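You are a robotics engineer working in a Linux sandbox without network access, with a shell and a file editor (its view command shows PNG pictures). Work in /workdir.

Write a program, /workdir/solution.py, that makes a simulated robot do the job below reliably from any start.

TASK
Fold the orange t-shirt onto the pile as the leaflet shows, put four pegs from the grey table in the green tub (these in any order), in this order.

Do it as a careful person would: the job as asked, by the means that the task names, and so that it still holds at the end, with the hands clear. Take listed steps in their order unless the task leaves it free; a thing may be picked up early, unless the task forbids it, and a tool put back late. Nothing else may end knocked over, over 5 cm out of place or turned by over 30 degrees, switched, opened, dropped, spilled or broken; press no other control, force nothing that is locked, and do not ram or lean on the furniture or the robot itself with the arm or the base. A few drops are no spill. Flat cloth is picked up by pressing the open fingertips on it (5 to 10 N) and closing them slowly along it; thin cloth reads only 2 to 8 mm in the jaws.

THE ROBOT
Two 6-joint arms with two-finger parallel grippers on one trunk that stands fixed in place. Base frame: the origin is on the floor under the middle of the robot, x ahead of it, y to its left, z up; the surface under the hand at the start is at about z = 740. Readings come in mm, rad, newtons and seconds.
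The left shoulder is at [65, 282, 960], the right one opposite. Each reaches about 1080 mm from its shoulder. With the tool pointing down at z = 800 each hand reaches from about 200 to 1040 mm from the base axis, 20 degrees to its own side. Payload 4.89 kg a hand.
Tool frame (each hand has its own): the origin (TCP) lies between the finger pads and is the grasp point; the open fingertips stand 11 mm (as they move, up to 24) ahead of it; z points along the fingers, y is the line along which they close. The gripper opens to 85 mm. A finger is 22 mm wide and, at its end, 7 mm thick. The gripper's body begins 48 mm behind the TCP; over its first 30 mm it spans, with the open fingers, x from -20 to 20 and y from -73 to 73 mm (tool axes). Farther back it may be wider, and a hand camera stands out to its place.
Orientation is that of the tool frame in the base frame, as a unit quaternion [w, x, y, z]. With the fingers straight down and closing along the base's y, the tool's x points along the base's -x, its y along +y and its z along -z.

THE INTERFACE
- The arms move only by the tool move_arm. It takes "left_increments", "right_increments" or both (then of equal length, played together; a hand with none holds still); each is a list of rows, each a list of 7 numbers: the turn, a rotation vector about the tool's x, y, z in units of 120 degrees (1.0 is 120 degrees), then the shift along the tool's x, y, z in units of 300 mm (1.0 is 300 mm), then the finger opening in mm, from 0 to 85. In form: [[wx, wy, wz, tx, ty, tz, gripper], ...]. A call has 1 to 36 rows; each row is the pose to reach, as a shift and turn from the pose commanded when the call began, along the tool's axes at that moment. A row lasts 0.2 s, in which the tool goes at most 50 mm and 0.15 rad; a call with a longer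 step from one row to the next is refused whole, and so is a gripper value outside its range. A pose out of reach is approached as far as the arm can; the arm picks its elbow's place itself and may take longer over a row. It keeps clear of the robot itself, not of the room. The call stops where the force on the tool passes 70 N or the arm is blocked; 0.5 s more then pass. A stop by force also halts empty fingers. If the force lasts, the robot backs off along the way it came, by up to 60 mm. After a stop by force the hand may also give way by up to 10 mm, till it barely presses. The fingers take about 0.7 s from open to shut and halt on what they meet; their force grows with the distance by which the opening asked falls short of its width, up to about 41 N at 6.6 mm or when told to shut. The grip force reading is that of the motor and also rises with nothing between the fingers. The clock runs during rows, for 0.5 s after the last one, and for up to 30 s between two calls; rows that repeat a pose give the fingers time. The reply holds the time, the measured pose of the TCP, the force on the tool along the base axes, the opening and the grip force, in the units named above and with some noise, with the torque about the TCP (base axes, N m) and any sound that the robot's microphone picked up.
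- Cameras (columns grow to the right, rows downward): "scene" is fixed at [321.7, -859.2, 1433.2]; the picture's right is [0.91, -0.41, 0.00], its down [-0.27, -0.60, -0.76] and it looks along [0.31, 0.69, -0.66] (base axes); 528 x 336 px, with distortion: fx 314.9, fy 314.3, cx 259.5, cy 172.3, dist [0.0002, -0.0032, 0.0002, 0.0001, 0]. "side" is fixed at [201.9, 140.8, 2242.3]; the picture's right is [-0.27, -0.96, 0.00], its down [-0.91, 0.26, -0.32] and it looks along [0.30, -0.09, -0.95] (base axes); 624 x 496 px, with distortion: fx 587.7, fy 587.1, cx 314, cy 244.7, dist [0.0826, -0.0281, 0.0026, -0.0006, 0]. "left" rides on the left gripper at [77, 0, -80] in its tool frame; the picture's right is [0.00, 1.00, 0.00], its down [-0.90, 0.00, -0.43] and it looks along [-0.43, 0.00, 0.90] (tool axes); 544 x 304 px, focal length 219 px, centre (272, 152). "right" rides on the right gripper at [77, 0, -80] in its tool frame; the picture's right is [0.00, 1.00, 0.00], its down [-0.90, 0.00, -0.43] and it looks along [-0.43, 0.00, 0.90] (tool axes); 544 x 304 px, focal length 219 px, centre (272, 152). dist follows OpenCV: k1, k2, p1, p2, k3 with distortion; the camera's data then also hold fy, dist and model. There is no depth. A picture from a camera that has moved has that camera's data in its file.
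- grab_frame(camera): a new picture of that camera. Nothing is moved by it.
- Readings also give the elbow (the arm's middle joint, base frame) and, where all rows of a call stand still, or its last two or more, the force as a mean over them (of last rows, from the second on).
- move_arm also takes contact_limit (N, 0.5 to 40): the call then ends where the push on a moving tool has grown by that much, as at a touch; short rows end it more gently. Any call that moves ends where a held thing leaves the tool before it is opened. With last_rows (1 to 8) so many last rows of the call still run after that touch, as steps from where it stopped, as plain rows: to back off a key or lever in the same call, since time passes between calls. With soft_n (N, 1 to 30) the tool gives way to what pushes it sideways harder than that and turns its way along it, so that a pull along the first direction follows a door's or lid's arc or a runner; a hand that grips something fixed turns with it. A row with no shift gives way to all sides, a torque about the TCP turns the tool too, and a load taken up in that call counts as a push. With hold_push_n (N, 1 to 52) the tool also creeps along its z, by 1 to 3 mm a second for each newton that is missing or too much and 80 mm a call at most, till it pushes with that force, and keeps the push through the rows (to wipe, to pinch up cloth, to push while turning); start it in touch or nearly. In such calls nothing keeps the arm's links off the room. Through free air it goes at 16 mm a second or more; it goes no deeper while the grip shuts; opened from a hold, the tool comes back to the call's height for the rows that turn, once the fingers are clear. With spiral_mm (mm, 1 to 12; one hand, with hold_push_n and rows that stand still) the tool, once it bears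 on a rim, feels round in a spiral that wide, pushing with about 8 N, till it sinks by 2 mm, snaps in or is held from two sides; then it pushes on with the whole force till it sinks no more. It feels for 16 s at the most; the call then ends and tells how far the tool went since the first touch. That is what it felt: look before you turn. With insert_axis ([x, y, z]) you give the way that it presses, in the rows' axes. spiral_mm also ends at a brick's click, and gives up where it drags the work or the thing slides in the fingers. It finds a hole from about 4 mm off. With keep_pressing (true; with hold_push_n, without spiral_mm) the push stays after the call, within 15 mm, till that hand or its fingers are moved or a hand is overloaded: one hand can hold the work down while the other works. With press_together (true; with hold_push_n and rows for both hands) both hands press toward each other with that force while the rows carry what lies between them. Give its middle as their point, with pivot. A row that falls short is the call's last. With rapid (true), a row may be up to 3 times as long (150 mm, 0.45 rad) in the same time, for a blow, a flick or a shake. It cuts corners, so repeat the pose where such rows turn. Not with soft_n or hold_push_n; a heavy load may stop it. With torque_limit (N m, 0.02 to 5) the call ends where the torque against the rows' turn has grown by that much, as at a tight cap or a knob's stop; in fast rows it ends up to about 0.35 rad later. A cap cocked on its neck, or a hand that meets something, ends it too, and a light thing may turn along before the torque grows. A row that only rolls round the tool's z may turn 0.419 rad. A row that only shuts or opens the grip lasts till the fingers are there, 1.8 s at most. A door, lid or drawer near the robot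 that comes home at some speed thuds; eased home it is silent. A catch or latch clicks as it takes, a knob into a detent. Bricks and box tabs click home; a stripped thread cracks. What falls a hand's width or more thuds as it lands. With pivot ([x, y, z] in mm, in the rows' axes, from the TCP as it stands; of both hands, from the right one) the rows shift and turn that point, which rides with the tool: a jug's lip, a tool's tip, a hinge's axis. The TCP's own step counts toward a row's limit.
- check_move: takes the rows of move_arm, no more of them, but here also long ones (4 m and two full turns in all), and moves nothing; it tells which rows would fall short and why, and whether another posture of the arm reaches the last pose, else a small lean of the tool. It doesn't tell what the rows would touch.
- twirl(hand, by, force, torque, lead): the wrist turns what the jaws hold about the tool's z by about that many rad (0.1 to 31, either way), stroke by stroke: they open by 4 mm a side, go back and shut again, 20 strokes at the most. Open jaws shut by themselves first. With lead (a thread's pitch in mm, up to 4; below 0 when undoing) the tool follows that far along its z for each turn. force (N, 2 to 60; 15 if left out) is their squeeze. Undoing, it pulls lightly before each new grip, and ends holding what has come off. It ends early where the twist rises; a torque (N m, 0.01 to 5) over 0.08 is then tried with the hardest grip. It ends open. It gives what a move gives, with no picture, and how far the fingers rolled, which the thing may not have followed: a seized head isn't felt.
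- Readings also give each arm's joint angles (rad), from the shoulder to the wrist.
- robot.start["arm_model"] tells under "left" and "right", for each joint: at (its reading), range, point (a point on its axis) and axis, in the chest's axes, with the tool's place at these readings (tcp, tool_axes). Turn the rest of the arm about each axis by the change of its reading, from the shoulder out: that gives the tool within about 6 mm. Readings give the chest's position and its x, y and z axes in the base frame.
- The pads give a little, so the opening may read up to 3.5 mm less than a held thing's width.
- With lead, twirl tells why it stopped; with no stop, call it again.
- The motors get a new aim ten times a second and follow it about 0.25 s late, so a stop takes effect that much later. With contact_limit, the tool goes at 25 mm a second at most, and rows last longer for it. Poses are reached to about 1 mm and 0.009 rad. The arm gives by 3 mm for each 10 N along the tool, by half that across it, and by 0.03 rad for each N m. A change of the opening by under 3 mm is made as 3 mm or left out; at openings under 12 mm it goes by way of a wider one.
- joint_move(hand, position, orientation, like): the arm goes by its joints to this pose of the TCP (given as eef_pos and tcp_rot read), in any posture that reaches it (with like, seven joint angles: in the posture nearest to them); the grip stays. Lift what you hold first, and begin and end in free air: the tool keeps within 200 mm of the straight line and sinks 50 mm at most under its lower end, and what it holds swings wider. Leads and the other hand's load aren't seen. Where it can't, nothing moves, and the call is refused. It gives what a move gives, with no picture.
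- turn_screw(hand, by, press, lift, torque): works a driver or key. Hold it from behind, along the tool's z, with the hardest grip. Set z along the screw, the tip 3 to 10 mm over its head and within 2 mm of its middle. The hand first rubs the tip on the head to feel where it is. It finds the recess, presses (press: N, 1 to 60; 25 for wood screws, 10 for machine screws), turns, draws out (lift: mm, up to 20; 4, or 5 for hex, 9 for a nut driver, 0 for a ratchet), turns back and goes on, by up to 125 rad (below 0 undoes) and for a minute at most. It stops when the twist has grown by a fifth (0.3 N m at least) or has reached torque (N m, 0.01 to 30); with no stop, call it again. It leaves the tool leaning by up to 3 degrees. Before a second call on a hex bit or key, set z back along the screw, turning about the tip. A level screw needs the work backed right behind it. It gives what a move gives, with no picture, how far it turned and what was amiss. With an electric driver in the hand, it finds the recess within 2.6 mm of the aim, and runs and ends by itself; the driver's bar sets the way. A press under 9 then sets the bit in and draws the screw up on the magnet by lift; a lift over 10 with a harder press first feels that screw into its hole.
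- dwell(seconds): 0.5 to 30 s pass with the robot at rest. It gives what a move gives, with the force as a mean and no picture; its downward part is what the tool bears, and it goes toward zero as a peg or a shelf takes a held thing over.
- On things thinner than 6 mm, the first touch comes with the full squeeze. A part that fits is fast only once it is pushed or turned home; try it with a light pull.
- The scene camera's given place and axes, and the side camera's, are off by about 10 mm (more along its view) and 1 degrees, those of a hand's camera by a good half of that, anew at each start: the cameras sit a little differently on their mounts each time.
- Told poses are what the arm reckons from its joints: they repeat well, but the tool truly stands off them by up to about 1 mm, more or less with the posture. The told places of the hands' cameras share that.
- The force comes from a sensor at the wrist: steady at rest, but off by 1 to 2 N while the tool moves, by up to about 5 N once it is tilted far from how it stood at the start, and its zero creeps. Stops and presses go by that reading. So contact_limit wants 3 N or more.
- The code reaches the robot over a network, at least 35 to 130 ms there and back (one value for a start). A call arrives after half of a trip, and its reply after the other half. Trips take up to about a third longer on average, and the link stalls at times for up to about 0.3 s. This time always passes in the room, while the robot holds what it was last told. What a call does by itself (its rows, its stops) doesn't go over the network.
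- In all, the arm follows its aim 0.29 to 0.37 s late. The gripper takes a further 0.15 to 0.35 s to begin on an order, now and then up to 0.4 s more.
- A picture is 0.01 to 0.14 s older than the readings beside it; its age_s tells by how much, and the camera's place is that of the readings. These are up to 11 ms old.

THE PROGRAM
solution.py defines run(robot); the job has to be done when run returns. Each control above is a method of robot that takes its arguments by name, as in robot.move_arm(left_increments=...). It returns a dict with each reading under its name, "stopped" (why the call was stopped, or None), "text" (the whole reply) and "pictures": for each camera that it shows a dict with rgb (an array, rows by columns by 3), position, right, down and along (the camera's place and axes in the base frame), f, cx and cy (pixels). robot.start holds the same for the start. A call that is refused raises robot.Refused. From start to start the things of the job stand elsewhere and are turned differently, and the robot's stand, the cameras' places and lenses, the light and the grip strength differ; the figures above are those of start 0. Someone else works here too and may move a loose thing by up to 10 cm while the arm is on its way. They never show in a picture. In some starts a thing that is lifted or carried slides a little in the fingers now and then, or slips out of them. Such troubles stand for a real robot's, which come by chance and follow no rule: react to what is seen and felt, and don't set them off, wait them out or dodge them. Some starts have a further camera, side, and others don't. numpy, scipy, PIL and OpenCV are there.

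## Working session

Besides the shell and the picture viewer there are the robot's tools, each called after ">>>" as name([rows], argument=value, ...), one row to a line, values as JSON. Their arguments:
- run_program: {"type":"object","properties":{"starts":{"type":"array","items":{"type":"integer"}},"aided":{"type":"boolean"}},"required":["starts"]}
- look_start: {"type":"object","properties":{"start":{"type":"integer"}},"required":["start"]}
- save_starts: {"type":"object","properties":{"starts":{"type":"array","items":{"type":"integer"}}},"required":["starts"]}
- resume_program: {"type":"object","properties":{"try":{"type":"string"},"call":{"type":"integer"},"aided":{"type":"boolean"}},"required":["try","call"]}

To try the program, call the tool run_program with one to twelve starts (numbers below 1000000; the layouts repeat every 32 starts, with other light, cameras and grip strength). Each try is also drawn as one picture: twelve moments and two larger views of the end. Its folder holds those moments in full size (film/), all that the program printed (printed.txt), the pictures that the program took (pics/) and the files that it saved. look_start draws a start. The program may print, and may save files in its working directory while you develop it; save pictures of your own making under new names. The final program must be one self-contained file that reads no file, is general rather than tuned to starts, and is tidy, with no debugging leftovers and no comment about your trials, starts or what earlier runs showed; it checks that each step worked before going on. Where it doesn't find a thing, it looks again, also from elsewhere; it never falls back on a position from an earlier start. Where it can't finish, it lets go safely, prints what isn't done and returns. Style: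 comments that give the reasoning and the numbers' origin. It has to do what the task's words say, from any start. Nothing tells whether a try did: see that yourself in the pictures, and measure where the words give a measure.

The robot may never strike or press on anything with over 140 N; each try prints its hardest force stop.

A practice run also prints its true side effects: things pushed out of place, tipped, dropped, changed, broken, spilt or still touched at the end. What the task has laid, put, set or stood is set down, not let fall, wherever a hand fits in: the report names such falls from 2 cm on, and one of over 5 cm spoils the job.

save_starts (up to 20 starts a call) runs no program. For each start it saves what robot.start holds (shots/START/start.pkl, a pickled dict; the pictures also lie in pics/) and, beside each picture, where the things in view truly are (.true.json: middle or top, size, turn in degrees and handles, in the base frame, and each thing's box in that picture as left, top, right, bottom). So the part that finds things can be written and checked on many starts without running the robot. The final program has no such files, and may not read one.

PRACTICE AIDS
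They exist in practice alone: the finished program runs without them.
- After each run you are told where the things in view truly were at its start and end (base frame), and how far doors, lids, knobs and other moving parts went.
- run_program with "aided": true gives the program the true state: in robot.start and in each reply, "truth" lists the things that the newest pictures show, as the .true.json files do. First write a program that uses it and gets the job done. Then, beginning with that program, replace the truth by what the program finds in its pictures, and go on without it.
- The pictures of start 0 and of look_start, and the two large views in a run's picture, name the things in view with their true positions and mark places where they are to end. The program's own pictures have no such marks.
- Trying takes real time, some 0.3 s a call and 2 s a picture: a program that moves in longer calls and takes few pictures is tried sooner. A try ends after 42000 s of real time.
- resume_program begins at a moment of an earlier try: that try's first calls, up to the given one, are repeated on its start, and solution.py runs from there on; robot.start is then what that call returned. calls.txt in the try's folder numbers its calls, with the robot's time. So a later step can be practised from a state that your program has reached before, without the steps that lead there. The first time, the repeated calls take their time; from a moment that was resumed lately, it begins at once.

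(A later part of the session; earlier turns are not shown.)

View /tmp/m1.png

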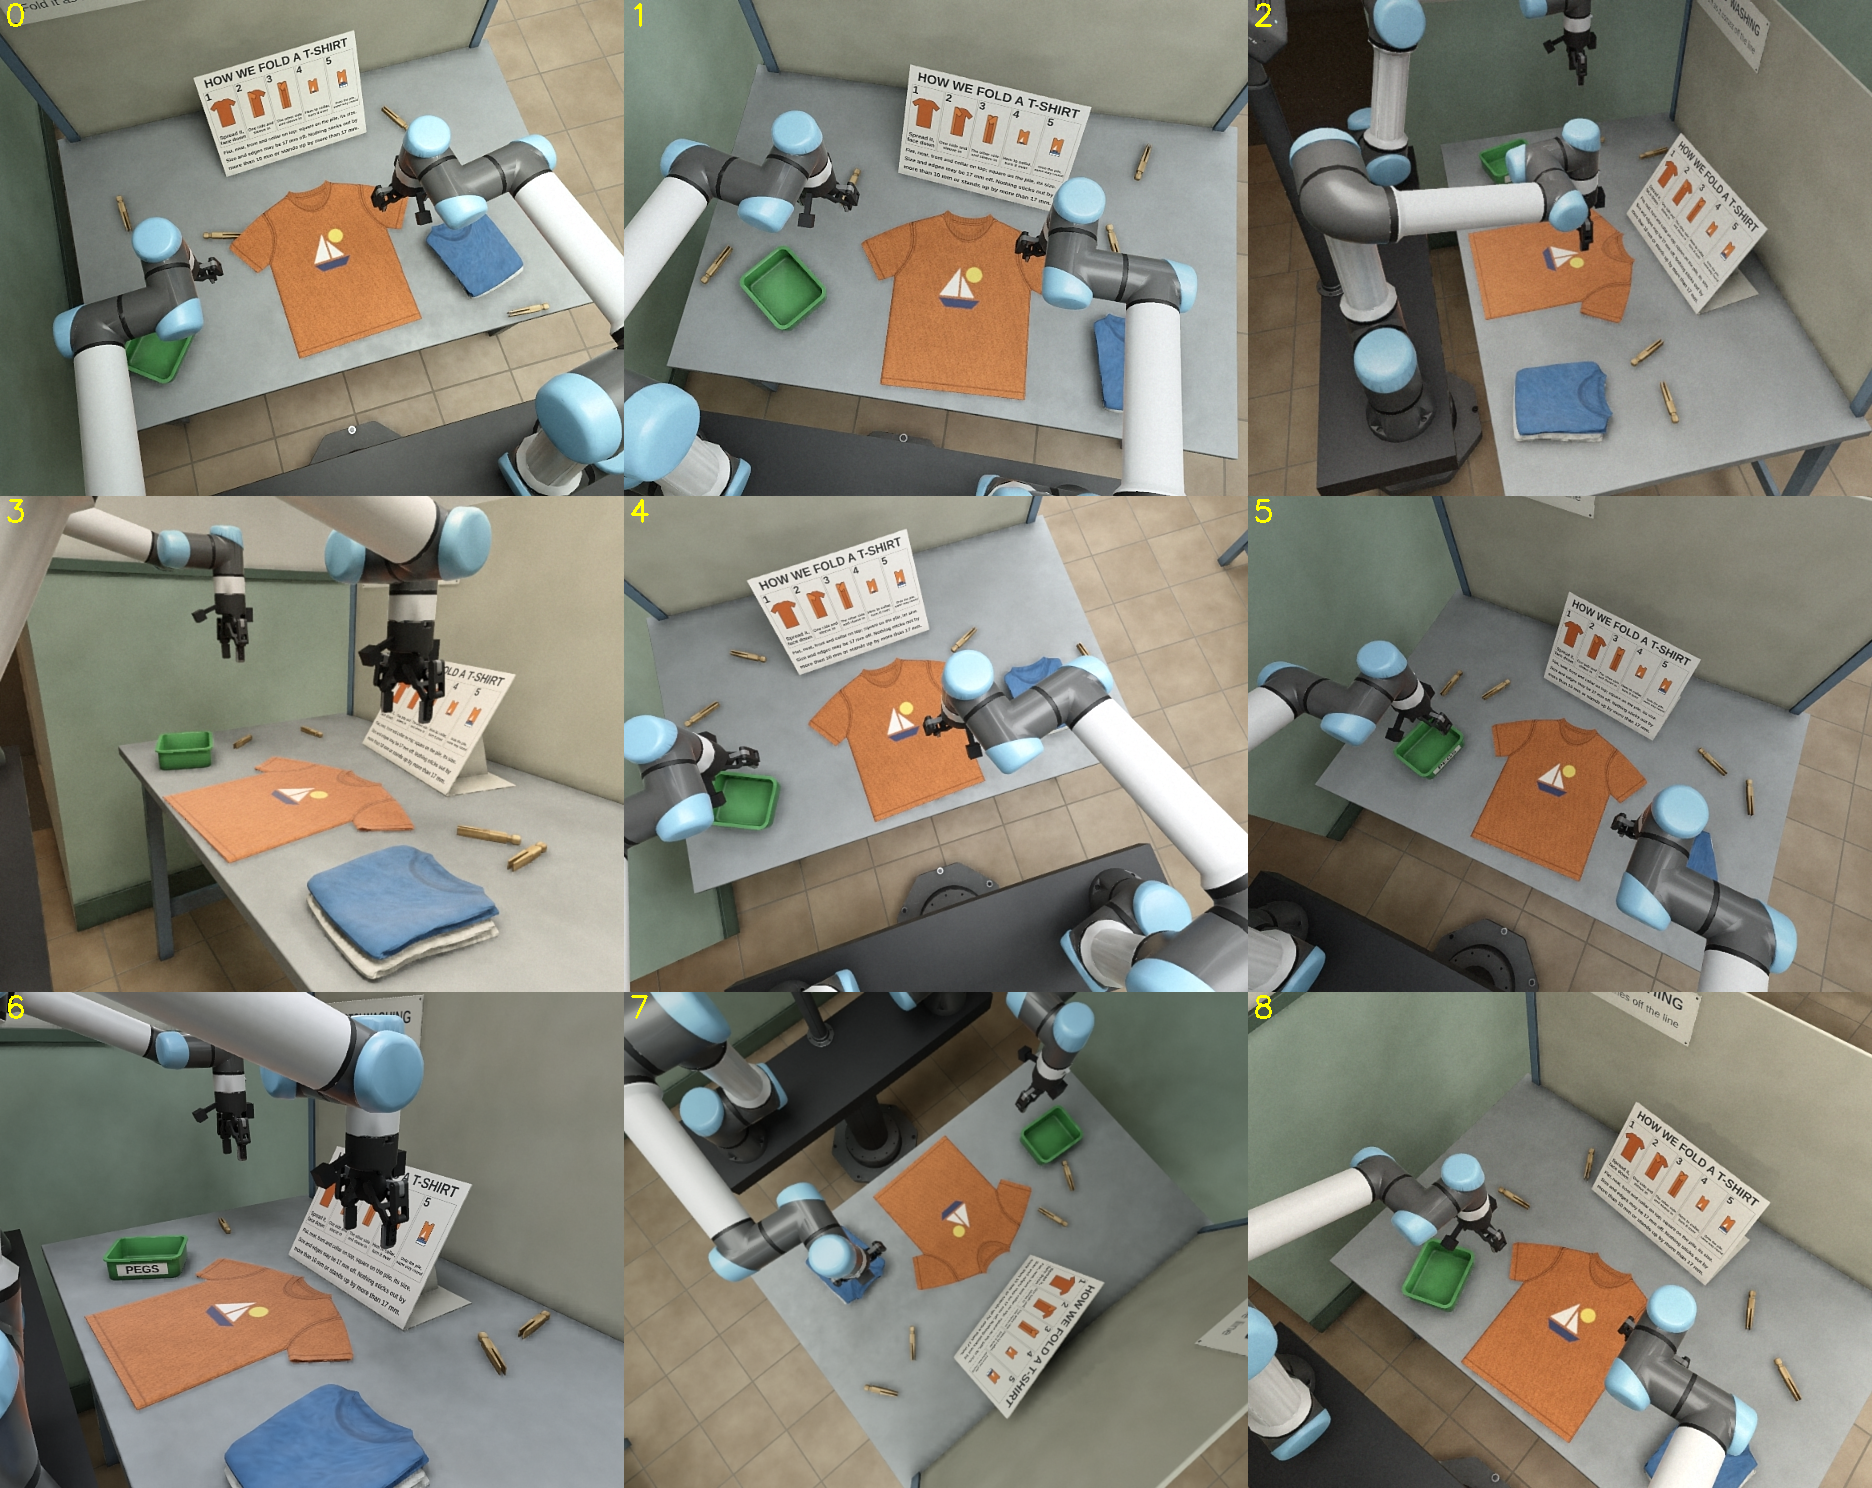

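View /tmp/m2.png

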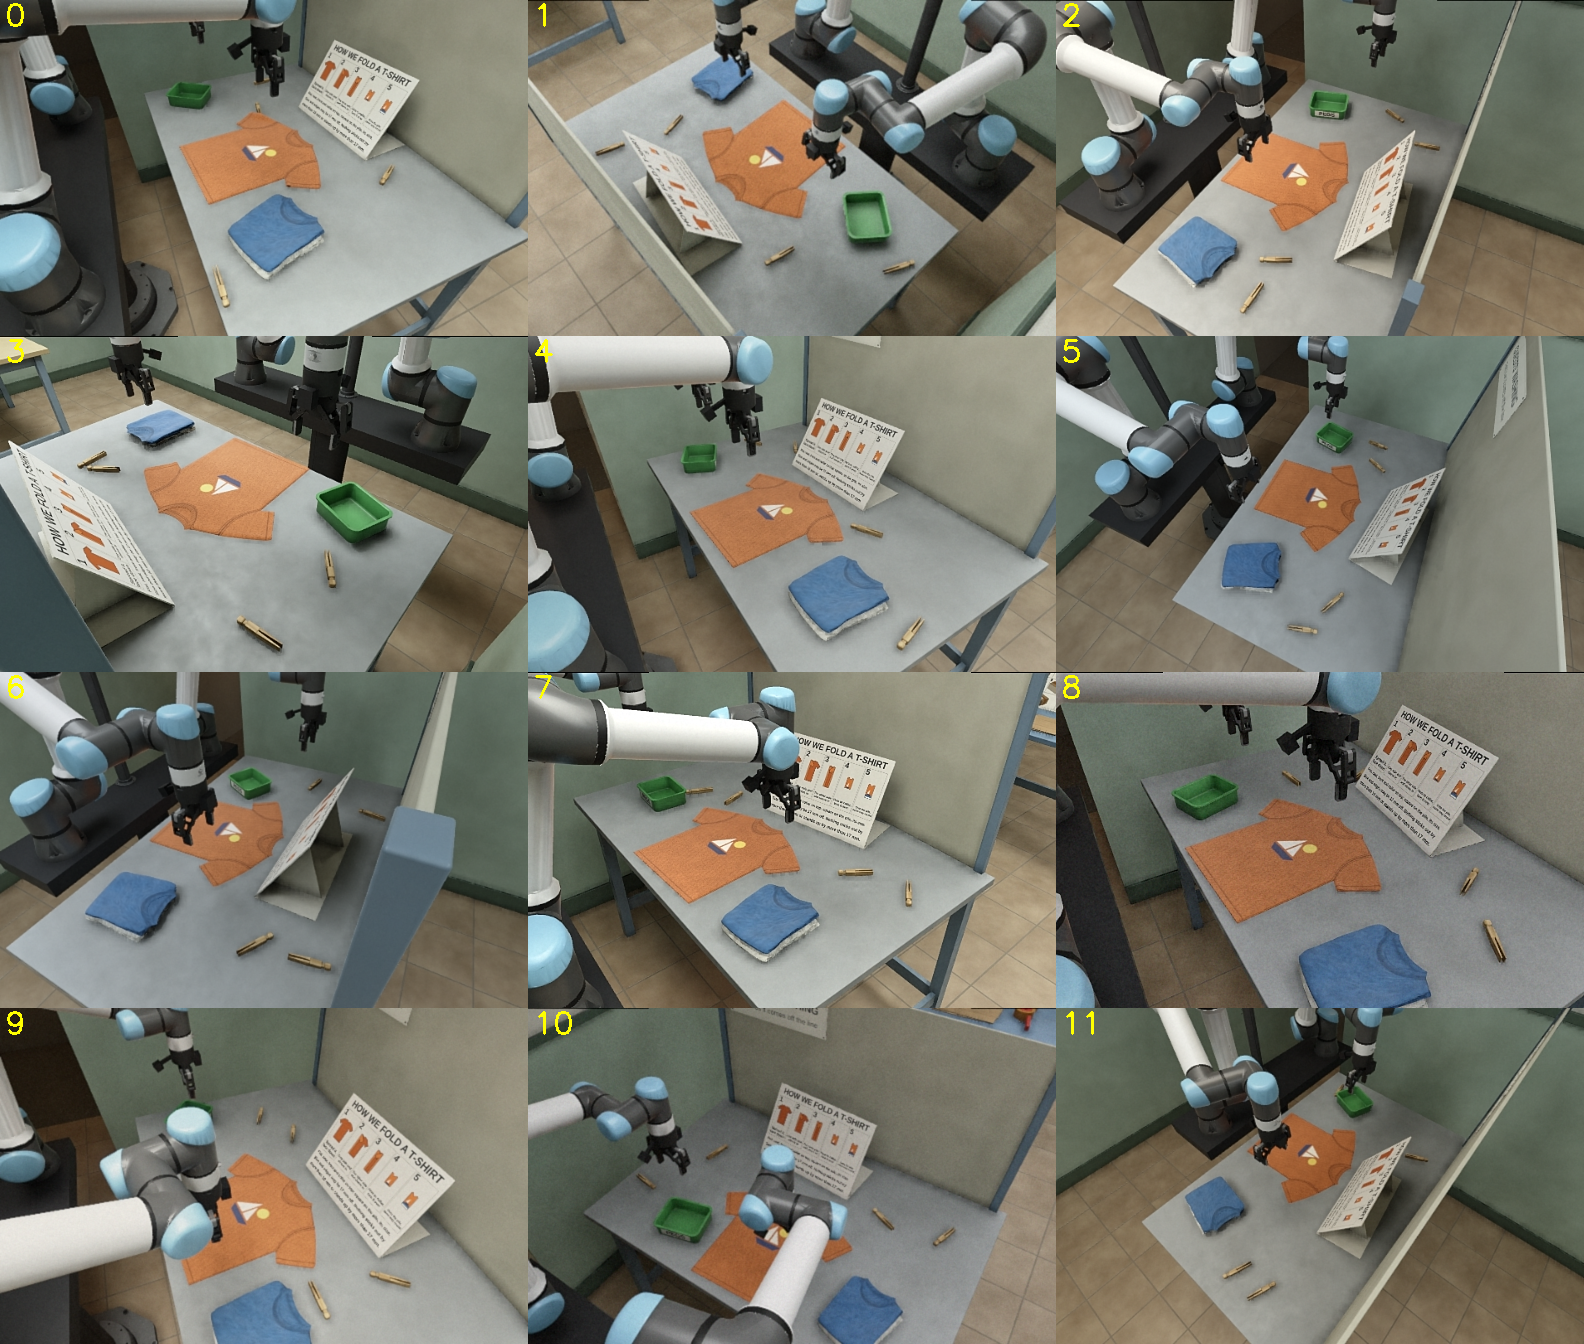

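```bash
cd /workdir; cat > dev/lib.py <<'E'
import numpy as np, cv2, time
from scipy.spatial.transform import Rotation as Rot, Slerp
HANDS=('left','right')
TABLE=740.0
DOWN=np.array([[-1.,0,0],[0,1,0],[0,0,-1]])
def rz(a): return Rot.from_euler('z',a,degrees=True).as_matrix()
def rax(ax,a):
    ax=np.asarray(ax,float); return Rot.from_rotvec(ax/np.linalg.norm(ax)*np.radians(a)).as_matrix()
def V(*a): return np.array(a,float)
def qmat(q): return Rot.from_quat([q[1],q[2],q[3],q[0]]).as_matrix()
class Rig:
    def __init__(s,robot):
        s.robot=robot; s.last=robot.start; s.pose={}; s.grip={}; s.n=0
        for h in HANDS:
            s.sync(h); w=s.last[h+'_grip_width']; s.grip[h]=min(85.,w) if w>12 else 0.
        s.t0=time.time()
    def meas(s,h): return V(*s.last[h+'_eef_pos']),qmat(s.last[h+'_tcp_rot'])
    def sync(s,h): s.pose[h]=s.meas(h)
    def rows(s,h,path):
        p0,R0=s.pose[h]; out=[]
        for p,R,g in path:
            w=Rot.from_matrix(R0.T@R).as_rotvec()/np.radians(120); t=R0.T@(p-p0)/300
            out.append([*map(float,w),*map(float,t),float(np.clip(g,0,85))])
        return out
    def play(s,paths,tag='',**kw):
        n=max(len(p) for p in paths.values())
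        paths={h:list(p)+[p[-1]]*(n-len(p)) for h,p in paths.items()}
        k=-(-n//36); size=-(-n//k)
        for i in range(0,n,size):
            t=time.time(); ts=s.last['t']
            r=s.robot.move_arm(**{h+'_increments':s.rows(h,p[i:i+size]) for h,p in paths.items()},**kw)
            s.last=r
            for h,p in paths.items():
                e=p[i:i+size][-1]; s.pose[h]=(e[0],e[1]); s.grip[h]=e[2]
                if r['stopped'] or 'hold_push_n' in kw or np.linalg.norm(s.meas(h)[0]-e[0])>6: s.sync(h)
            s.n+=1
            print(f"[{tag}] t={r['t']:.1f} real={time.time()-t:.1f}", *[f"{h[0]}:{np.round(r[h+'_eef_pos'],1)} F{np.round(r[h+'_contact_force'],1)} w{r[h+'_grip_width']} g{r[h+'_finger_force']}" for h in paths], r['stopped'] or '',flush=True)
            extra=[l for l in r['text'].split('\n') if not l.startswith(('t:','left_','right_','chest'))]
            if extra: print('     ',extra)
            if r['stopped']: break
        return s.last
    def go(s,targets,speed=200,turn=35,**kw):
        """targets: hand -> list of (p,R,g) way points (None keeps)"""
        targets={h:(t if isinstance(t,list) else [t]) for h,t in targets.items()}
        cur={h:(*s.pose[h],s.grip[h]) for h in targets}; paths={h:[] for h in targets}
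        for i in range(max(len(t) for t in targets.values())):
            nxt={}
            n=1
            for h,t in targets.items():
                e=t[min(i,len(t)-1)]; e=[c if x is None else x for x,c in zip(e,cur[h])]; nxt[h]=e
                a=np.degrees(Rot.from_matrix(cur[h][1].T@e[1]).magnitude())
                n=max(n,int(np.ceil(np.linalg.norm(e[0]-cur[h][0])/(speed*.2)-1e-6)),int(np.ceil(a/(turn*.2)-1e-6)))
            for h in targets:
                c,e=cur[h],nxt[h]; w=Rot.from_matrix(c[1].T@e[1]).as_rotvec()
                for k in range(1,n+1):
                    f=k/n; paths[h].append((c[0]+(e[0]-c[0])*f,c[1]@Rot.from_rotvec(w*f).as_matrix(),c[2]+(e[2]-c[2])*f))
            cur=nxt
        return s.play(paths,**kw)
    def snap(s,*cams):
        out=[]
        for c in cams:
            r=s.robot.grab_frame(camera=c); out.append(r['pictures'][c]); s.pic=r
        return out
    def shirt(s):
        for r in (getattr(s,'pic',{}),s.last,s.robot.start):
            for t in r.get('truth',[]) or []:
                if isinstance(t,dict) and t['name']=='orange t-shirt': return t
E
cat > dev/e1.py <<'E'
def run(robot):
    g=Rig(robot)
    print(robot.start.keys()); print(robot.start['truth'])
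    tr=robot.start['truth']; tr=tr['things'] if isinstance(tr,dict) else tr
    t=[x for x in tr if x['name']=='orange t-shirt'][0]
    c=np.array(t['own_corners']); hem=(c[0]+c[1])/2; v=c[0]-c[1]; v[2]=0; v/=np.linalg.norm(v); u=np.cross(v,[0,0,1.]); yaw=np.degrees(np.arctan2(u[1],u[0]))
    def P(a,b,z): q=hem+u*a+v*b; q[2]=TABLE+z; return q
    R=rz(yaw)@DOWN
    r=g.go({'left':(P(330,0,260),rax(v,-35)@R,85),'right':(P(250,-350,330),R,85)})
    print(r['text']); print(r['pictures'].keys())
    g.snap('left','right')
    g.go({'left':(P(170,0,300),R,85)}); g.snap('left')
    g.go({'left':(P(395,130,60),R,40),'right':(P(395,-130,60),R,40)})
    g.go({'left':(P(395,130,30),R,40),'right':(P(395,-130,30),R,40)})
    g.snap('left','right')
    r=g.go({h:[(None,None,40)]*8 for h in HANDS},hold_push_n=7,tag='press'); print(r['text'])
    r=g.go({h:[(None,None,x) for x in np.linspace(36,0,10)]+[(None,None,0)]*3 for h in HANDS},hold_push_n=7,tag='pinch'); print(r['text'])
    g.snap('left','right')
    g.go({'left':(P(385,130,80),R,0),'right':(P(385,-130,80),R,0)},speed=80)
    g.snap('left','side','scene')
    g.go({'left':(P(200,130,330),R,0),'right':(P(200,-130,330),R,0)},speed=150)
    g.snap('left','side','scene')
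    g.go({'left':(P(200,130,500),R,0),'right':(P(200,-130,500),R,0)},speed=150)
    g.snap('left','side','scene')
    print(g.pic.get('truth'))
E
cat dev/lib.py dev/e1.py > solution.py
```

```text
(no output)
```

>>> run_program(starts=[3], aided=true)

```text
start 3: the program ran to its end; ended at 23 s after 25 calls; force stops 0; side effects: line tee is still touched; picture: runs/003_start3/film.png
truly, at the start (base frame, mm): orange t-shirt middle [644.0, 5.0, 742.0], its own corners (two of the hem, then the upper outer ends) [[404.0, 159.0, 742.0], [422.0, -173.0, 742.0], [772.0, -241.0, 743.0], [745.0, 263.0, 743.0]], the middle of its top edge [847.0, 16.0, 742.0], 100% lying open; peg middle [852.0, -422.0, 748.0], turned -173.0 degrees; green tub top [529.0, 382.0, 743.0], turned -109.0 degrees; peg middle [719.0, 437.0, 748.0], turned -140.0 degrees; peg middle [856.0, -342.0, 748.0], turned 127.0 degrees; peg middle [954.0, 420.0, 748.0], turned 95.0 degrees; green tub middle [529.0, 382.0, 767.0], turned -109.0 degrees; folded t-shirt middle [578.0, -411.0, 771.0], turned -92.0 degrees; folded t-shirt middle [576.0, -422.0, 750.0], turned -95.0 degrees
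truly, at the end (base frame, mm): orange t-shirt middle [590.0, 1.0, 1072.0], its own corners (two of the hem, then the upper outer ends) [[560.0, 157.0, 852.0], [560.0, -147.0, 850.0], [633.0, -176.0, 1113.0], [635.0, 158.0, 1117.0]], the middle of its top edge [647.0, 3.0, 1207.0], 19% lying open; peg middle [852.0, -422.0, 748.0], turned -173.0 degrees; green tub top [529.0, 382.0, 743.0], turned -109.0 degrees; peg middle [719.0, 437.0, 748.0], turned -140.0 degrees; peg middle [856.0, -342.0, 748.0], turned 127.0 degrees; peg middle [954.0, 420.0, 748.0], turned 95.0 degrees
3.7
left_finger_force: 27.7
left_joint angles: [0.185, 0.937, 0.0, 1.182, 2.128, 1.566, 0.237]
left_elbow: [395.9, 350.0, 1210.9]
right_eef_pos: [815.0, -113.7, 766.3]
right_tcp_rot: [0.002, -0.026, 1.0, 0.0]
right_contact_force: [-0.3, 3.4, 6.6]
right_mean force: [-0.13, 2.4, 7.17]
right_ft_torque: [0.07, 0.06, -0.01]
right_grip_width: 3.7
right_finger_force: 37.8
right_joint angles: [0.22, 0.997, 0.0, 1.061, 2.061, 1.573, 0.168]
right_elbow: [406.0, -335.2, 1190.9]
left joints allow a turn about the tool's z of: [3.142, -2.793]
right joints allow a turn about the tool's z of: [2.793, -3.142]
chest position: [-0.4, -0.2, 960.1]
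chest axes: [[1.0, 0.0, 0.0004], [0.0, 1.0, 0.0], [-0.0004, 0.0, 1.0]]
[] t=17.6 real=100.7 l:[790.2 142.7 815.3] F[ 0.6 -3.9 -0.6] w3.7 g27.3 r:[ 803.3 -116.2  815.1] F[-0.4  4.4 -0.9] w3.7 g37.4 
      ["left joints allow a turn about the tool's z of: [3.316, -2.793]", "right joints allow a turn about the tool's z of: [2.793, -3.142]"]
[] t=20.7 real=157.4 l:[ 607.9  130.9 1066.4] F[ 0.9 -3.6 -0.9] w3.7 g27.7 r:[ 620.6 -126.9 1065.7] F[-0.3  3.9 -1.2] w3.7 g37.8 
      ["left joints allow a turn about the tool's z of: [3.316, -2.618]", "right joints allow a turn about the tool's z of: [2.793, -3.142]"]
[] t=22.9 real=92.2 l:[ 608.6  129.6 1236.4] F[ 0.6 -3.4 -0.8] w3.7 g27.7 r:[ 620.6 -127.1 1235.6] F[-0.4  3.9 -0.5] w3.7 g38.1 
      ["left joints allow a turn about the tool's z of: [3.316, -2.618]", "right joints allow a turn about the tool's z of: [2.793, -3.142]"]
[{'name': 'orange t-shirt', 'centre': [590.0, 1.0, 1072.0], 'corners': [[633.0, -176.0, 1113.0], [632.0, 165.0, 1107.0], [549.0, 151.0, 853.0], [559.0, -147.0, 850.0]], 'top_z': 1225.0, 'own_corners': [[559.0, 157.0, 852.0], [559.0, -147.0, 850.0], [633.0, -176.0, 1113.0], [635.0, 158.0, 1117.0]], 'lies_open': 0.19, 'neck': [647.0, 3.0, 1207.0]}, {'name': 'peg', 'centre': [852.0, -422.0, 748.0], 'size': [107.0, 16.0, 16.0], 'yaw': -173.0, 'tilt': 0, 'foot_top_z': [740.0, 756.0]}, {'name': 'green tub', 'top': [529.0, 382.0, 743.0], 'size': [150.0, 120.0], 'yaw': -109.0}, {'name': 'peg', 'centre': [719.0, 437.0, 748.0], 'size': [107.0, 16.0, 16.0], 'yaw': -140.0, 'tilt': 0, 'foot_top_z': [740.0, 756.0]}, {'name': 'peg', 'centre': [856.0, -342.0, 748.0], 'size': [107.0, 16.0, 16.0], 'yaw': 127.0, 'tilt': 0, 'foot_top_z': [740.0, 756.0]}, {'name': 'peg', 'centre': [954.0, 420.0, 748.0], 'size': [107.0, 16.0,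 16.0], 'yaw': 95.0, 'tilt': 0, 'foot_top_z': [740.0, 756.0]}]
```

```bash
cd /workdir; ls runs/003_start3 runs/003_start3/*/; cat runs/003_start3/calls.txt; grep -E '^\[' runs/003_start3/printed.txt | cut -c1-220; grep -n -A3 -B1 -iE "push|press" runs/003_start3/printed.txt | cut -c1-200 | head -40
```

```text
runs/003_start3:
calls.txt
film
film.png
pics
printed.txt
solution.py

runs/003_start3/film/:
00_0s.png
01_8s.png
02_8s.png
03_16s.png
04_16s.png
05_18s.png
06_18s.png
07_21s.png
08_21s.png
09_23s.png
10_23s.png
11_23s.png

runs/003_start3/pics/:
000_left.json
000_left.png
000_right.json
000_right.png
000_scene.json
000_scene.png
000_side.json
000_side.png
002_left.json
002_left.png
003_right.json
003_right.png
005_left.json
005_left.png
009_left.json
009_left.png
010_right.json
010_right.png
014_left.json
014_left.png
015_right.json
015_right.png
017_left.json
017_left.png
018_side.json
018_side.png
019_scene.json
019_scene.png
021_left.json
021_left.png
022_side.json
022_side.png
023_scene.json
023_scene.png
025_left.json
025_left.png
026_side.json
026_side.png
027_scene.json
027_scene.png
1 2.4 s move_arm
2 2.4 s grab_frame
3 2.5 s grab_frame
4 4.5 s move_arm
5 4.6 s grab_frame
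6 7.6 s move_arm
7 8.5 s move_arm
8 8.6 s grab_frame
9 8.6 s grab_frame
10 11.0 s move_arm
11 15.5 s move_arm
12 15.8 s grab_frame
13 15.8 s grab_frame
14 17.6 s move_arm
15 17.6 s grab_frame
16 17.7 s grab_frame
17 17.8 s grab_frame
18 20.7 s move_arm
19 20.8 s grab_frame
20 20.9 s grab_frame
21 20.9 s grab_frame
22 22.9 s move_arm
23 22.9 s grab_frame
24 23.0 s grab_frame
25 23.1 s grab_frame
[{'name': 'orange t-shirt', 'centre': [644.0, 5.0, 742.0], 'corners': [[772.0, -241.0, 743.0], [745.0, 263.0, 743.0], [404.0, 159.0, 742.0], [422.0, -173.0, 742.0]], 'top_z': 749.0, 'own_corners': [[404.0, 159.0, 742.0],
[] t=2.4 real=7.2 l:[ 742.    10.8 1000.5] F[ 1.8  3.  -0.3] w85.1 g0.1 r:[ 681.7 -343.1 1070.2] F[-0.1  0.5  0. ] w85.1 g0.1 
[] t=4.5 real=5.8 l:[ 582.4    2.3 1040.3] F[ 0.9  0.5 -0.4] w85.1 g0.1 
[] t=7.6 real=9.3 l:[800.6 144.2 799.8] F[-0.1 -0.3 -0.3] w39.6 g0.1 r:[ 814.8 -114.7  800. ] F[0.2 0.3 0.2] w40.3 g0.1 
[] t=8.5 real=13.2 l:[800.5 144.2 769.7] F[ 1.   0.3 -0.2] w39.6 g0.0 r:[ 814.9 -115.3  770.3] F[ 0.5  0.3 -0.4] w40.3 g0.0 
[press] t=11.0 real=57.2 l:[800.6 144.1 764.4] F[-1.2  0.7  6. ] w40.0 g0.6 r:[ 814.9 -115.1  764.6] F[-1.1 -0.3  7.8] w40.3 g0.8 
[pinch] t=15.5 real=166.2 l:[800.6 143.  766.1] F[ 0.3 -4.6  7.1] w3.7 g27.7 r:[ 815.  -113.7  766.3] F[-0.3  3.4  6.6] w3.7 g37.8 
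[] t=17.6 real=100.7 l:[790.2 142.7 815.3] F[ 0.6 -3.9 -0.6] w3.7 g27.3 r:[ 803.3 -116.2  815.1] F[-0.4  4.4 -0.9] w3.7 g37.4 
[] t=20.7 real=157.4 l:[ 607.9  130.9 1066.4] F[ 0.9 -3.6 -0.9] w3.7 g27.7 r:[ 620.6 -126.9 1065.7] F[-0.3  3.9 -1.2] w3.7 g37.8 
[] t=22.9 real=92.2 l:[ 608.6  129.6 1236.4] F[ 0.6 -3.4 -0.8] w3.7 g27.7 r:[ 620.6 -127.1 1235.6] F[-0.4  3.9 -0.5] w3.7 g38.1 
[{'name': 'orange t-shirt', 'centre': [590.0, 1.0, 1072.0], 'corners': [[633.0, -176.0, 1113.0], [632.0, 165.0, 1107.0], [549.0, 151.0, 853.0], [559.0, -147.0, 850.0]], 'top_z': 1225.0, 'own_corners': [[559.0, 157.0, 852
32-      ["left joints allow a turn about the tool's z of: [3.142, -2.793]", "right joints allow a turn about the tool's z of: [2.793, -3.142]"]
33:[press] t=11.0 real=57.2 l:[800.6 144.1 764.4] F[-1.2  0.7  6. ] w40.0 g0.6 r:[ 814.9 -115.1  764.6] F[-1.1 -0.3  7.8] w40.3 g0.8 
34-      ["left joints allow a turn about the tool's z of: [3.142, -2.793]", "right joints allow a turn about the tool's z of: [2.793, -3.142]"]
35-t: 11.0
36-left_eef_pos: [800.6, 144.1, 764.4]
```

View /workdir/runs/003_start3/film.png

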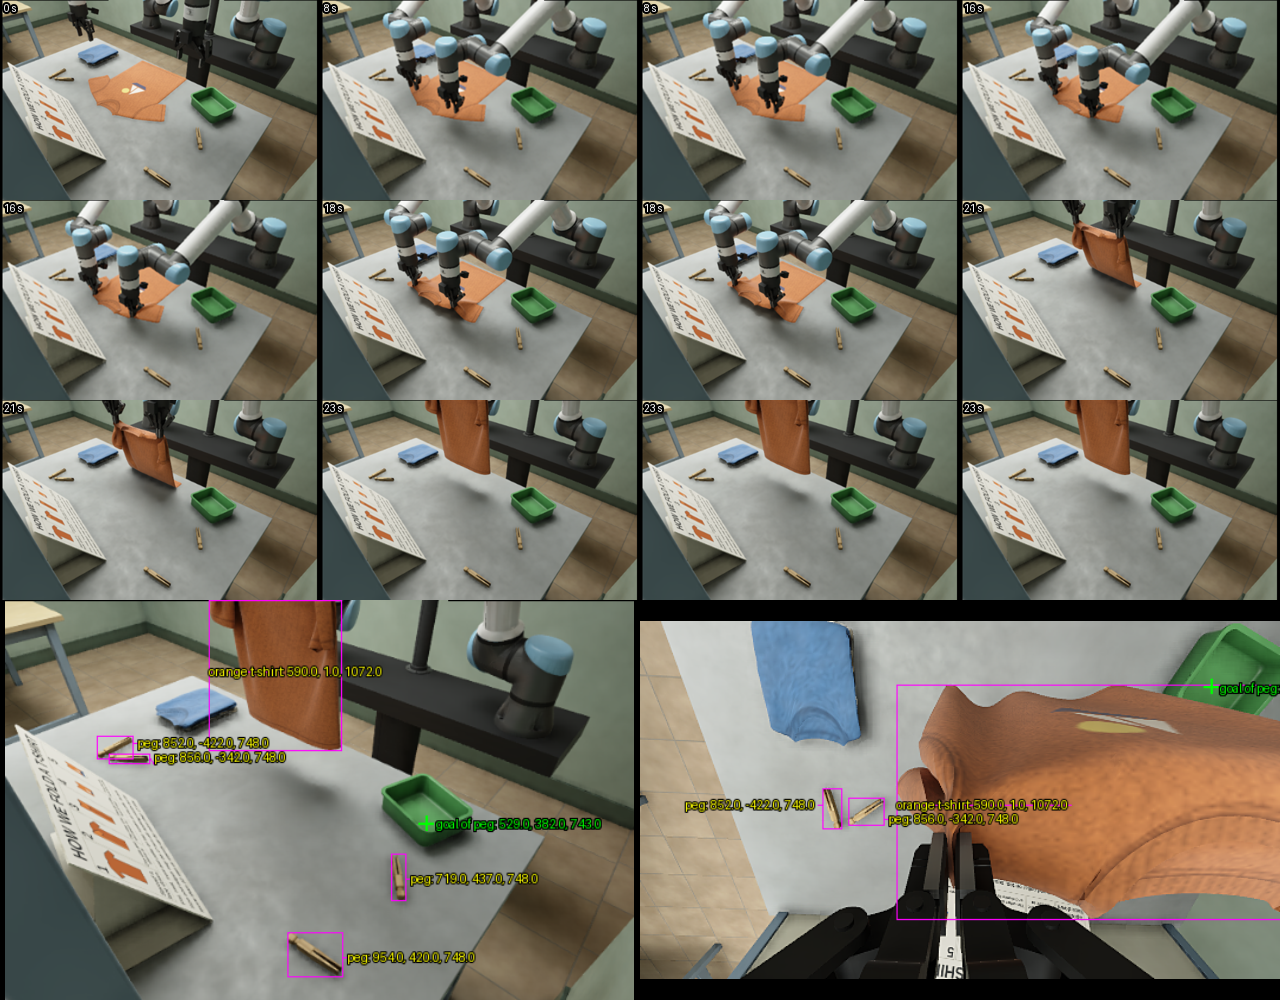

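```bash
cd /workdir; which gcc cc g++ clang tcc rustc go; cat > dev/tile.py <<'E'
import sys,cv2,numpy as np,os
out=sys.argv[1]; cols=int(sys.argv[2]); w=int(sys.argv[3]); ims=[]
for f in sys.argv[4:]:
    im=cv2.imread(f); s=w/im.shape[1]; im=cv2.resize(im,None,fx=s,fy=s,interpolation=cv2.INTER_CUBIC if s>1 else cv2.INTER_AREA)[:,:w]
    cv2.putText(im,'/'.join(f.split('/')[-3::2])[:-4],(5,16),0,.5,(0,255,255),1); ims.append(im)
rows=[]
for i in range(0,len(ims),cols):
    r=ims[i:i+cols]; h=max(a.shape[0] for a in r); row=np.zeros((h,w*cols,3),np.uint8)
    for j,a in enumerate(r): row[:a.shape[0],j*w:j*w+a.shape[1]]=a
    rows.append(row)
cv2.imwrite(out,np.vstack(rows))
E
P=runs/003_start3/pics; python3 dev/tile.py /tmp/a.png 2 900 $P/002_left.png $P/003_right.png $P/005_left.png $P/009_left.png $P/014_left.png $P/017_left.png; python3 dev/tile.py /tmp/b.png 3 624 $P/018_side.png $P/022_side.png $P/026_side.png
```

```text
which: no gcc in (/usr/local/sbin:/usr/local/bin:/usr/sbin:/usr/bin:/sbin:/bin)
which: no cc in (/usr/local/sbin:/usr/local/bin:/usr/sbin:/usr/bin:/sbin:/bin)
which: no g++ in (/usr/local/sbin:/usr/local/bin:/usr/sbin:/usr/bin:/sbin:/bin)
which: no clang in (/usr/local/sbin:/usr/local/bin:/usr/sbin:/usr/bin:/sbin:/bin)
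which: no tcc in (/usr/local/sbin:/usr/local/bin:/usr/sbin:/usr/bin:/sbin:/bin)
which: no rustc in (/usr/local/sbin:/usr/local/bin:/usr/sbin:/usr/bin:/sbin:/bin)
which: no go in (/usr/local/sbin:/usr/local/bin:/usr/sbin:/usr/bin:/sbin:/bin)
```

View /tmp/a.png

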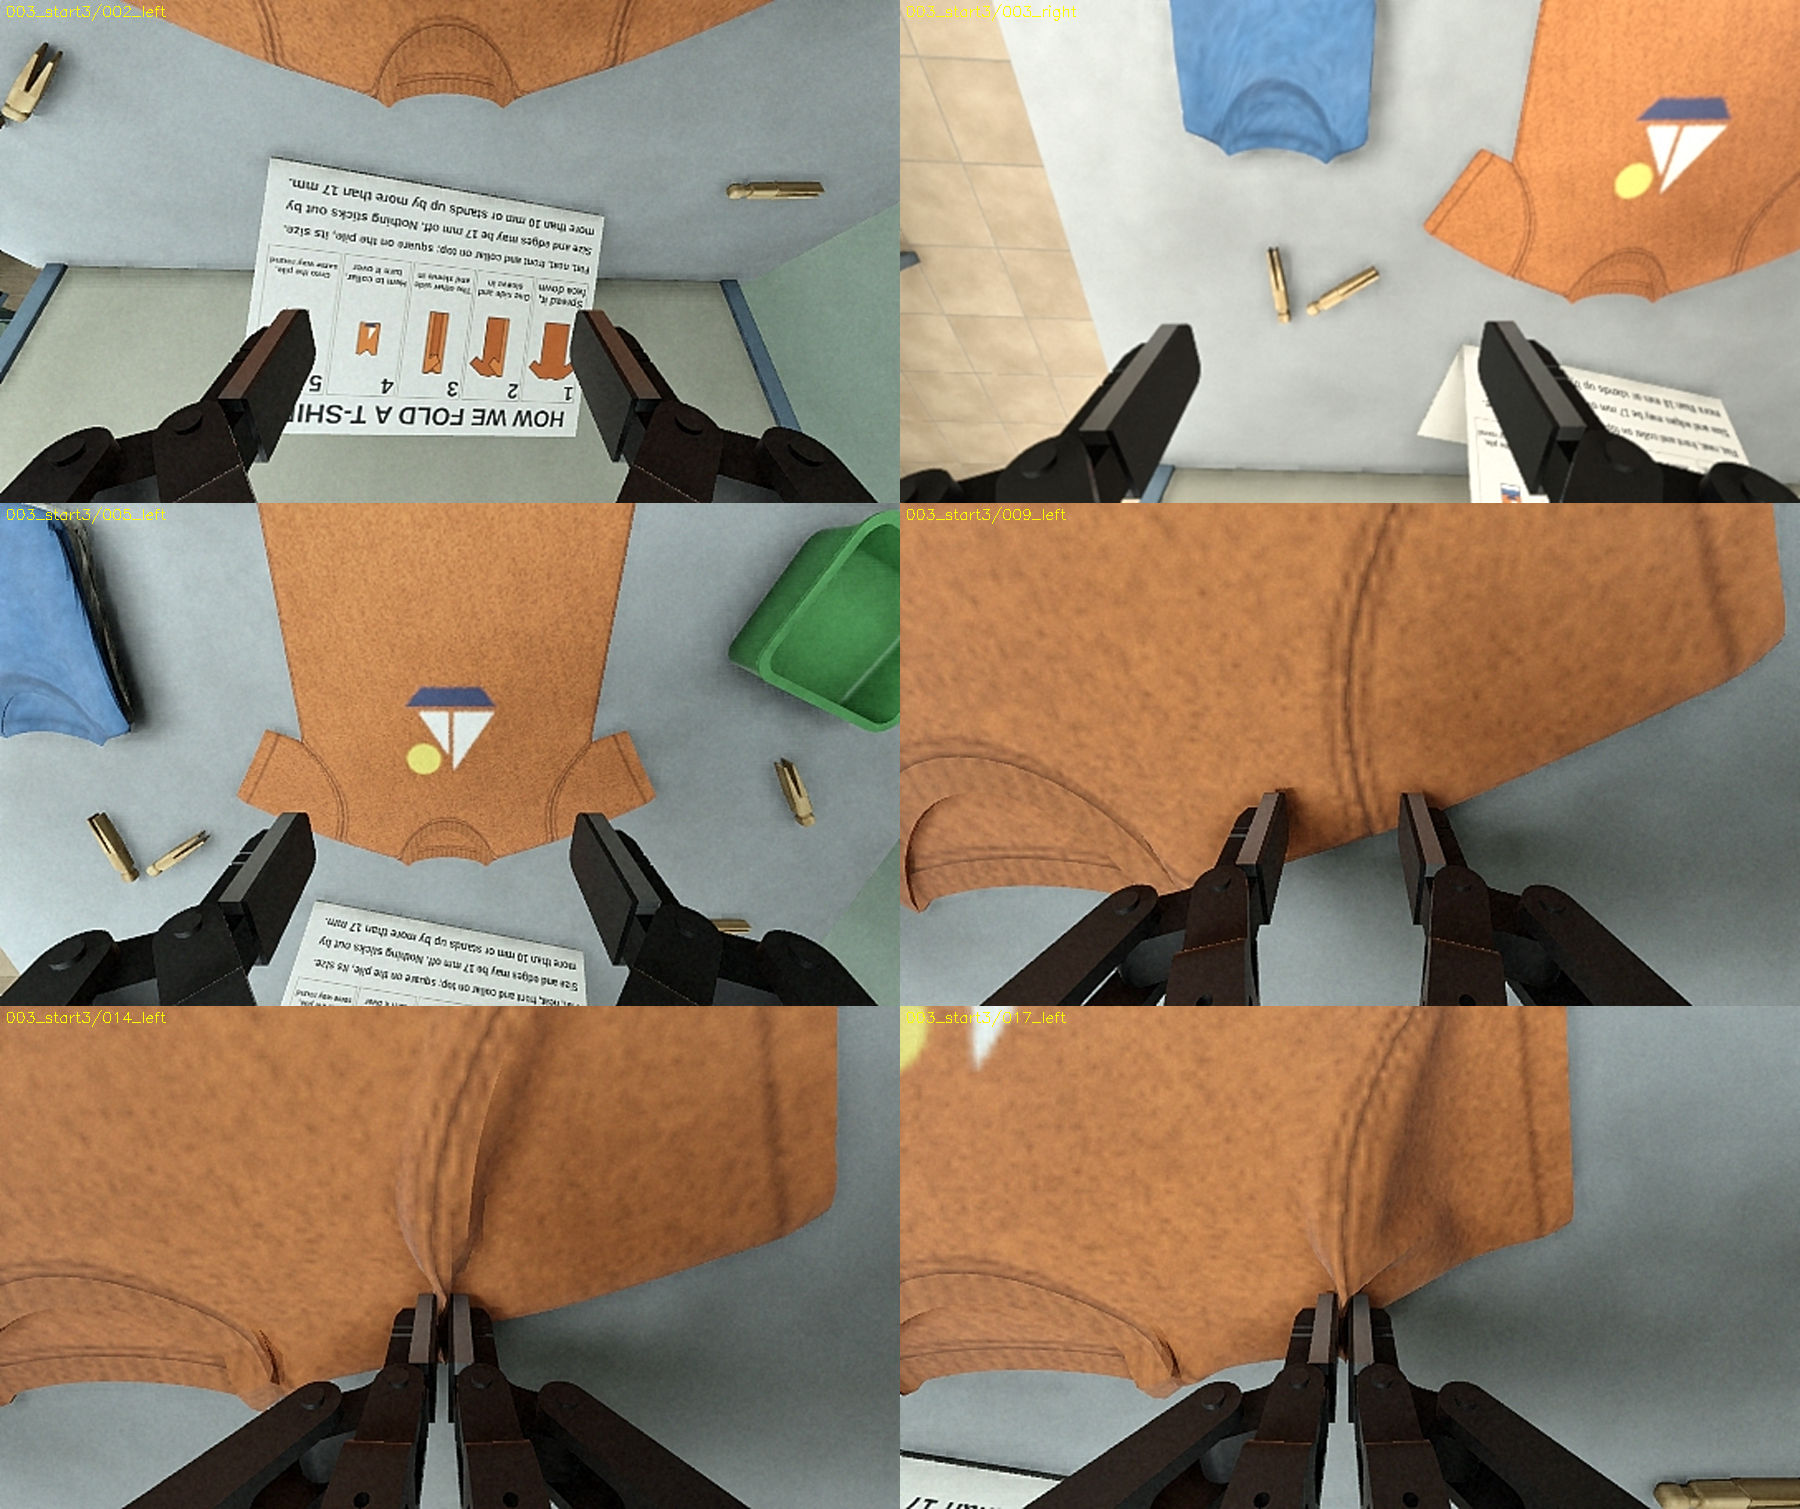

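View /tmp/b.png

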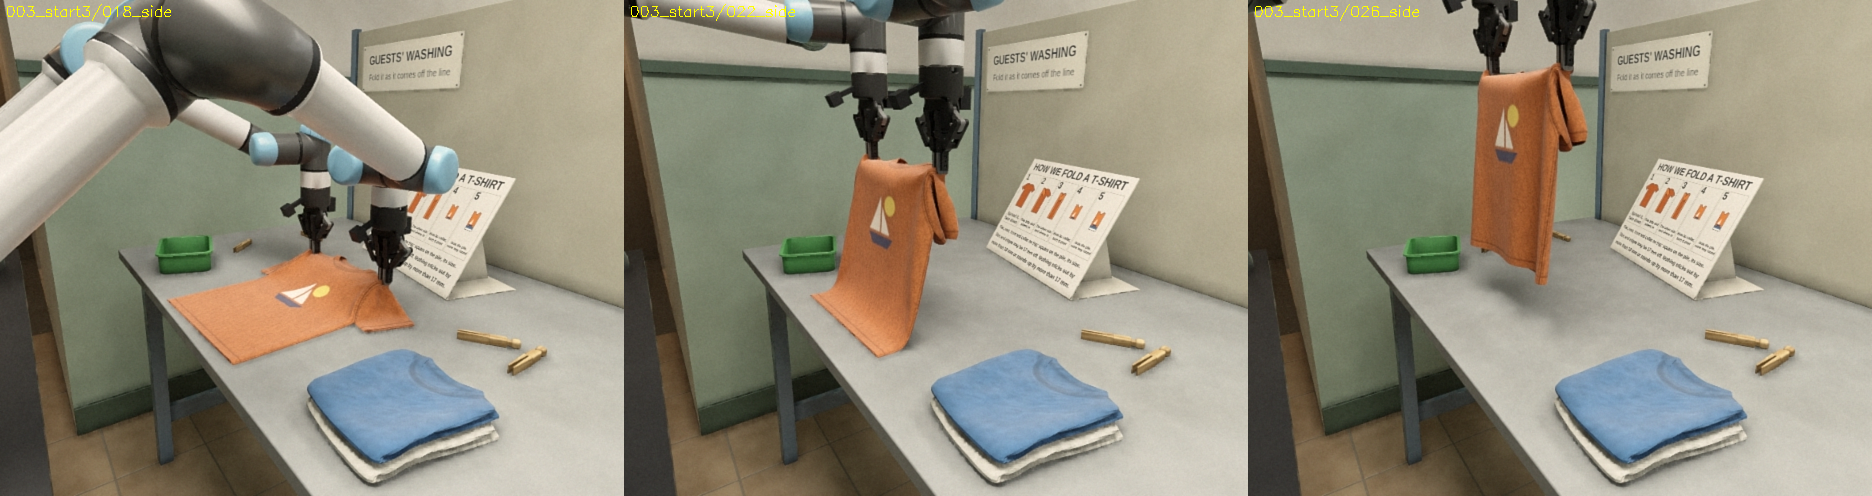

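```bash
cd /workdir; cat > dev/vis.py <<'E'
import numpy as np, cv2, json
def load(f):
    p=json.load(open(f[:-4]+'.json')); p['rgb']=cv2.imread(f)[...,::-1].copy(); return p
def project(p,X):
    d=X-np.array(p['position']); z=d@np.array(p['along']); z=np.where(z>1,z,np.nan)
    x=d@np.array(p['right'])/z; y=d@np.array(p['down'])/z
    if 'dist' in p:
        k1,k2,p1,p2,k3=p['dist']; r=x*x+y*y; k=1+r*(k1+r*(k2+r*k3))
        x,y=x*k+2*p1*x*y+p2*(r+2*x*x), y*k+p1*(r+2*y*y)+2*p2*x*y
    return np.nan_to_num(p['f']*x+p['cx']-.5,nan=-1e3),np.nan_to_num(p.get('fy',p['f'])*y+p['cy']-.5,nan=-1e3)
def top(p,c,half=(330,330),z=742,res=1.,yaw=0,grid=50):
    a=np.arange(half[0],-half[0],-res); b=np.arange(half[1],-half[1],-res)
    A,B=np.meshgrid(a,b,indexing='ij'); cs,sn=np.cos(np.radians(yaw)),np.sin(np.radians(yaw))
    X=np.stack([c[0]+A*cs-B*sn,c[1]+A*sn+B*cs,A*0+z],-1)
    u,v=project(p,X); im=cv2.remap(p['rgb'][...,::-1].copy(),u.astype('f'),v.astype('f'),cv2.INTER_CUBIC)
    if grid:
        for i in range(-10,11):
            for j in range(-10,11):
                cv2.drawMarker(im,(int((half[1]-j*grid)/res),int((half[0]-i*grid)/res)),(255,255,0) if i or j else (0,0,255),cv2.MARKER_CROSS,5,1)
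    return im
E
python3 - <<'E'
import sys; sys.path.insert(0,'dev')
from vis import *
a=top(load('runs/003_start3/pics/005_left.png'),(413+250*.9985,-7+250*.054),(300,300),yaw=3.1,res=.7)
b=top(load('runs/003_start3/pics/003_right.png'),(578,-411),(300,200),yaw=-2,res=.7,z=780)
cv2.imwrite('/tmp/a.png',np.hstack([a,b]))
E
```

```text
(no output)
```

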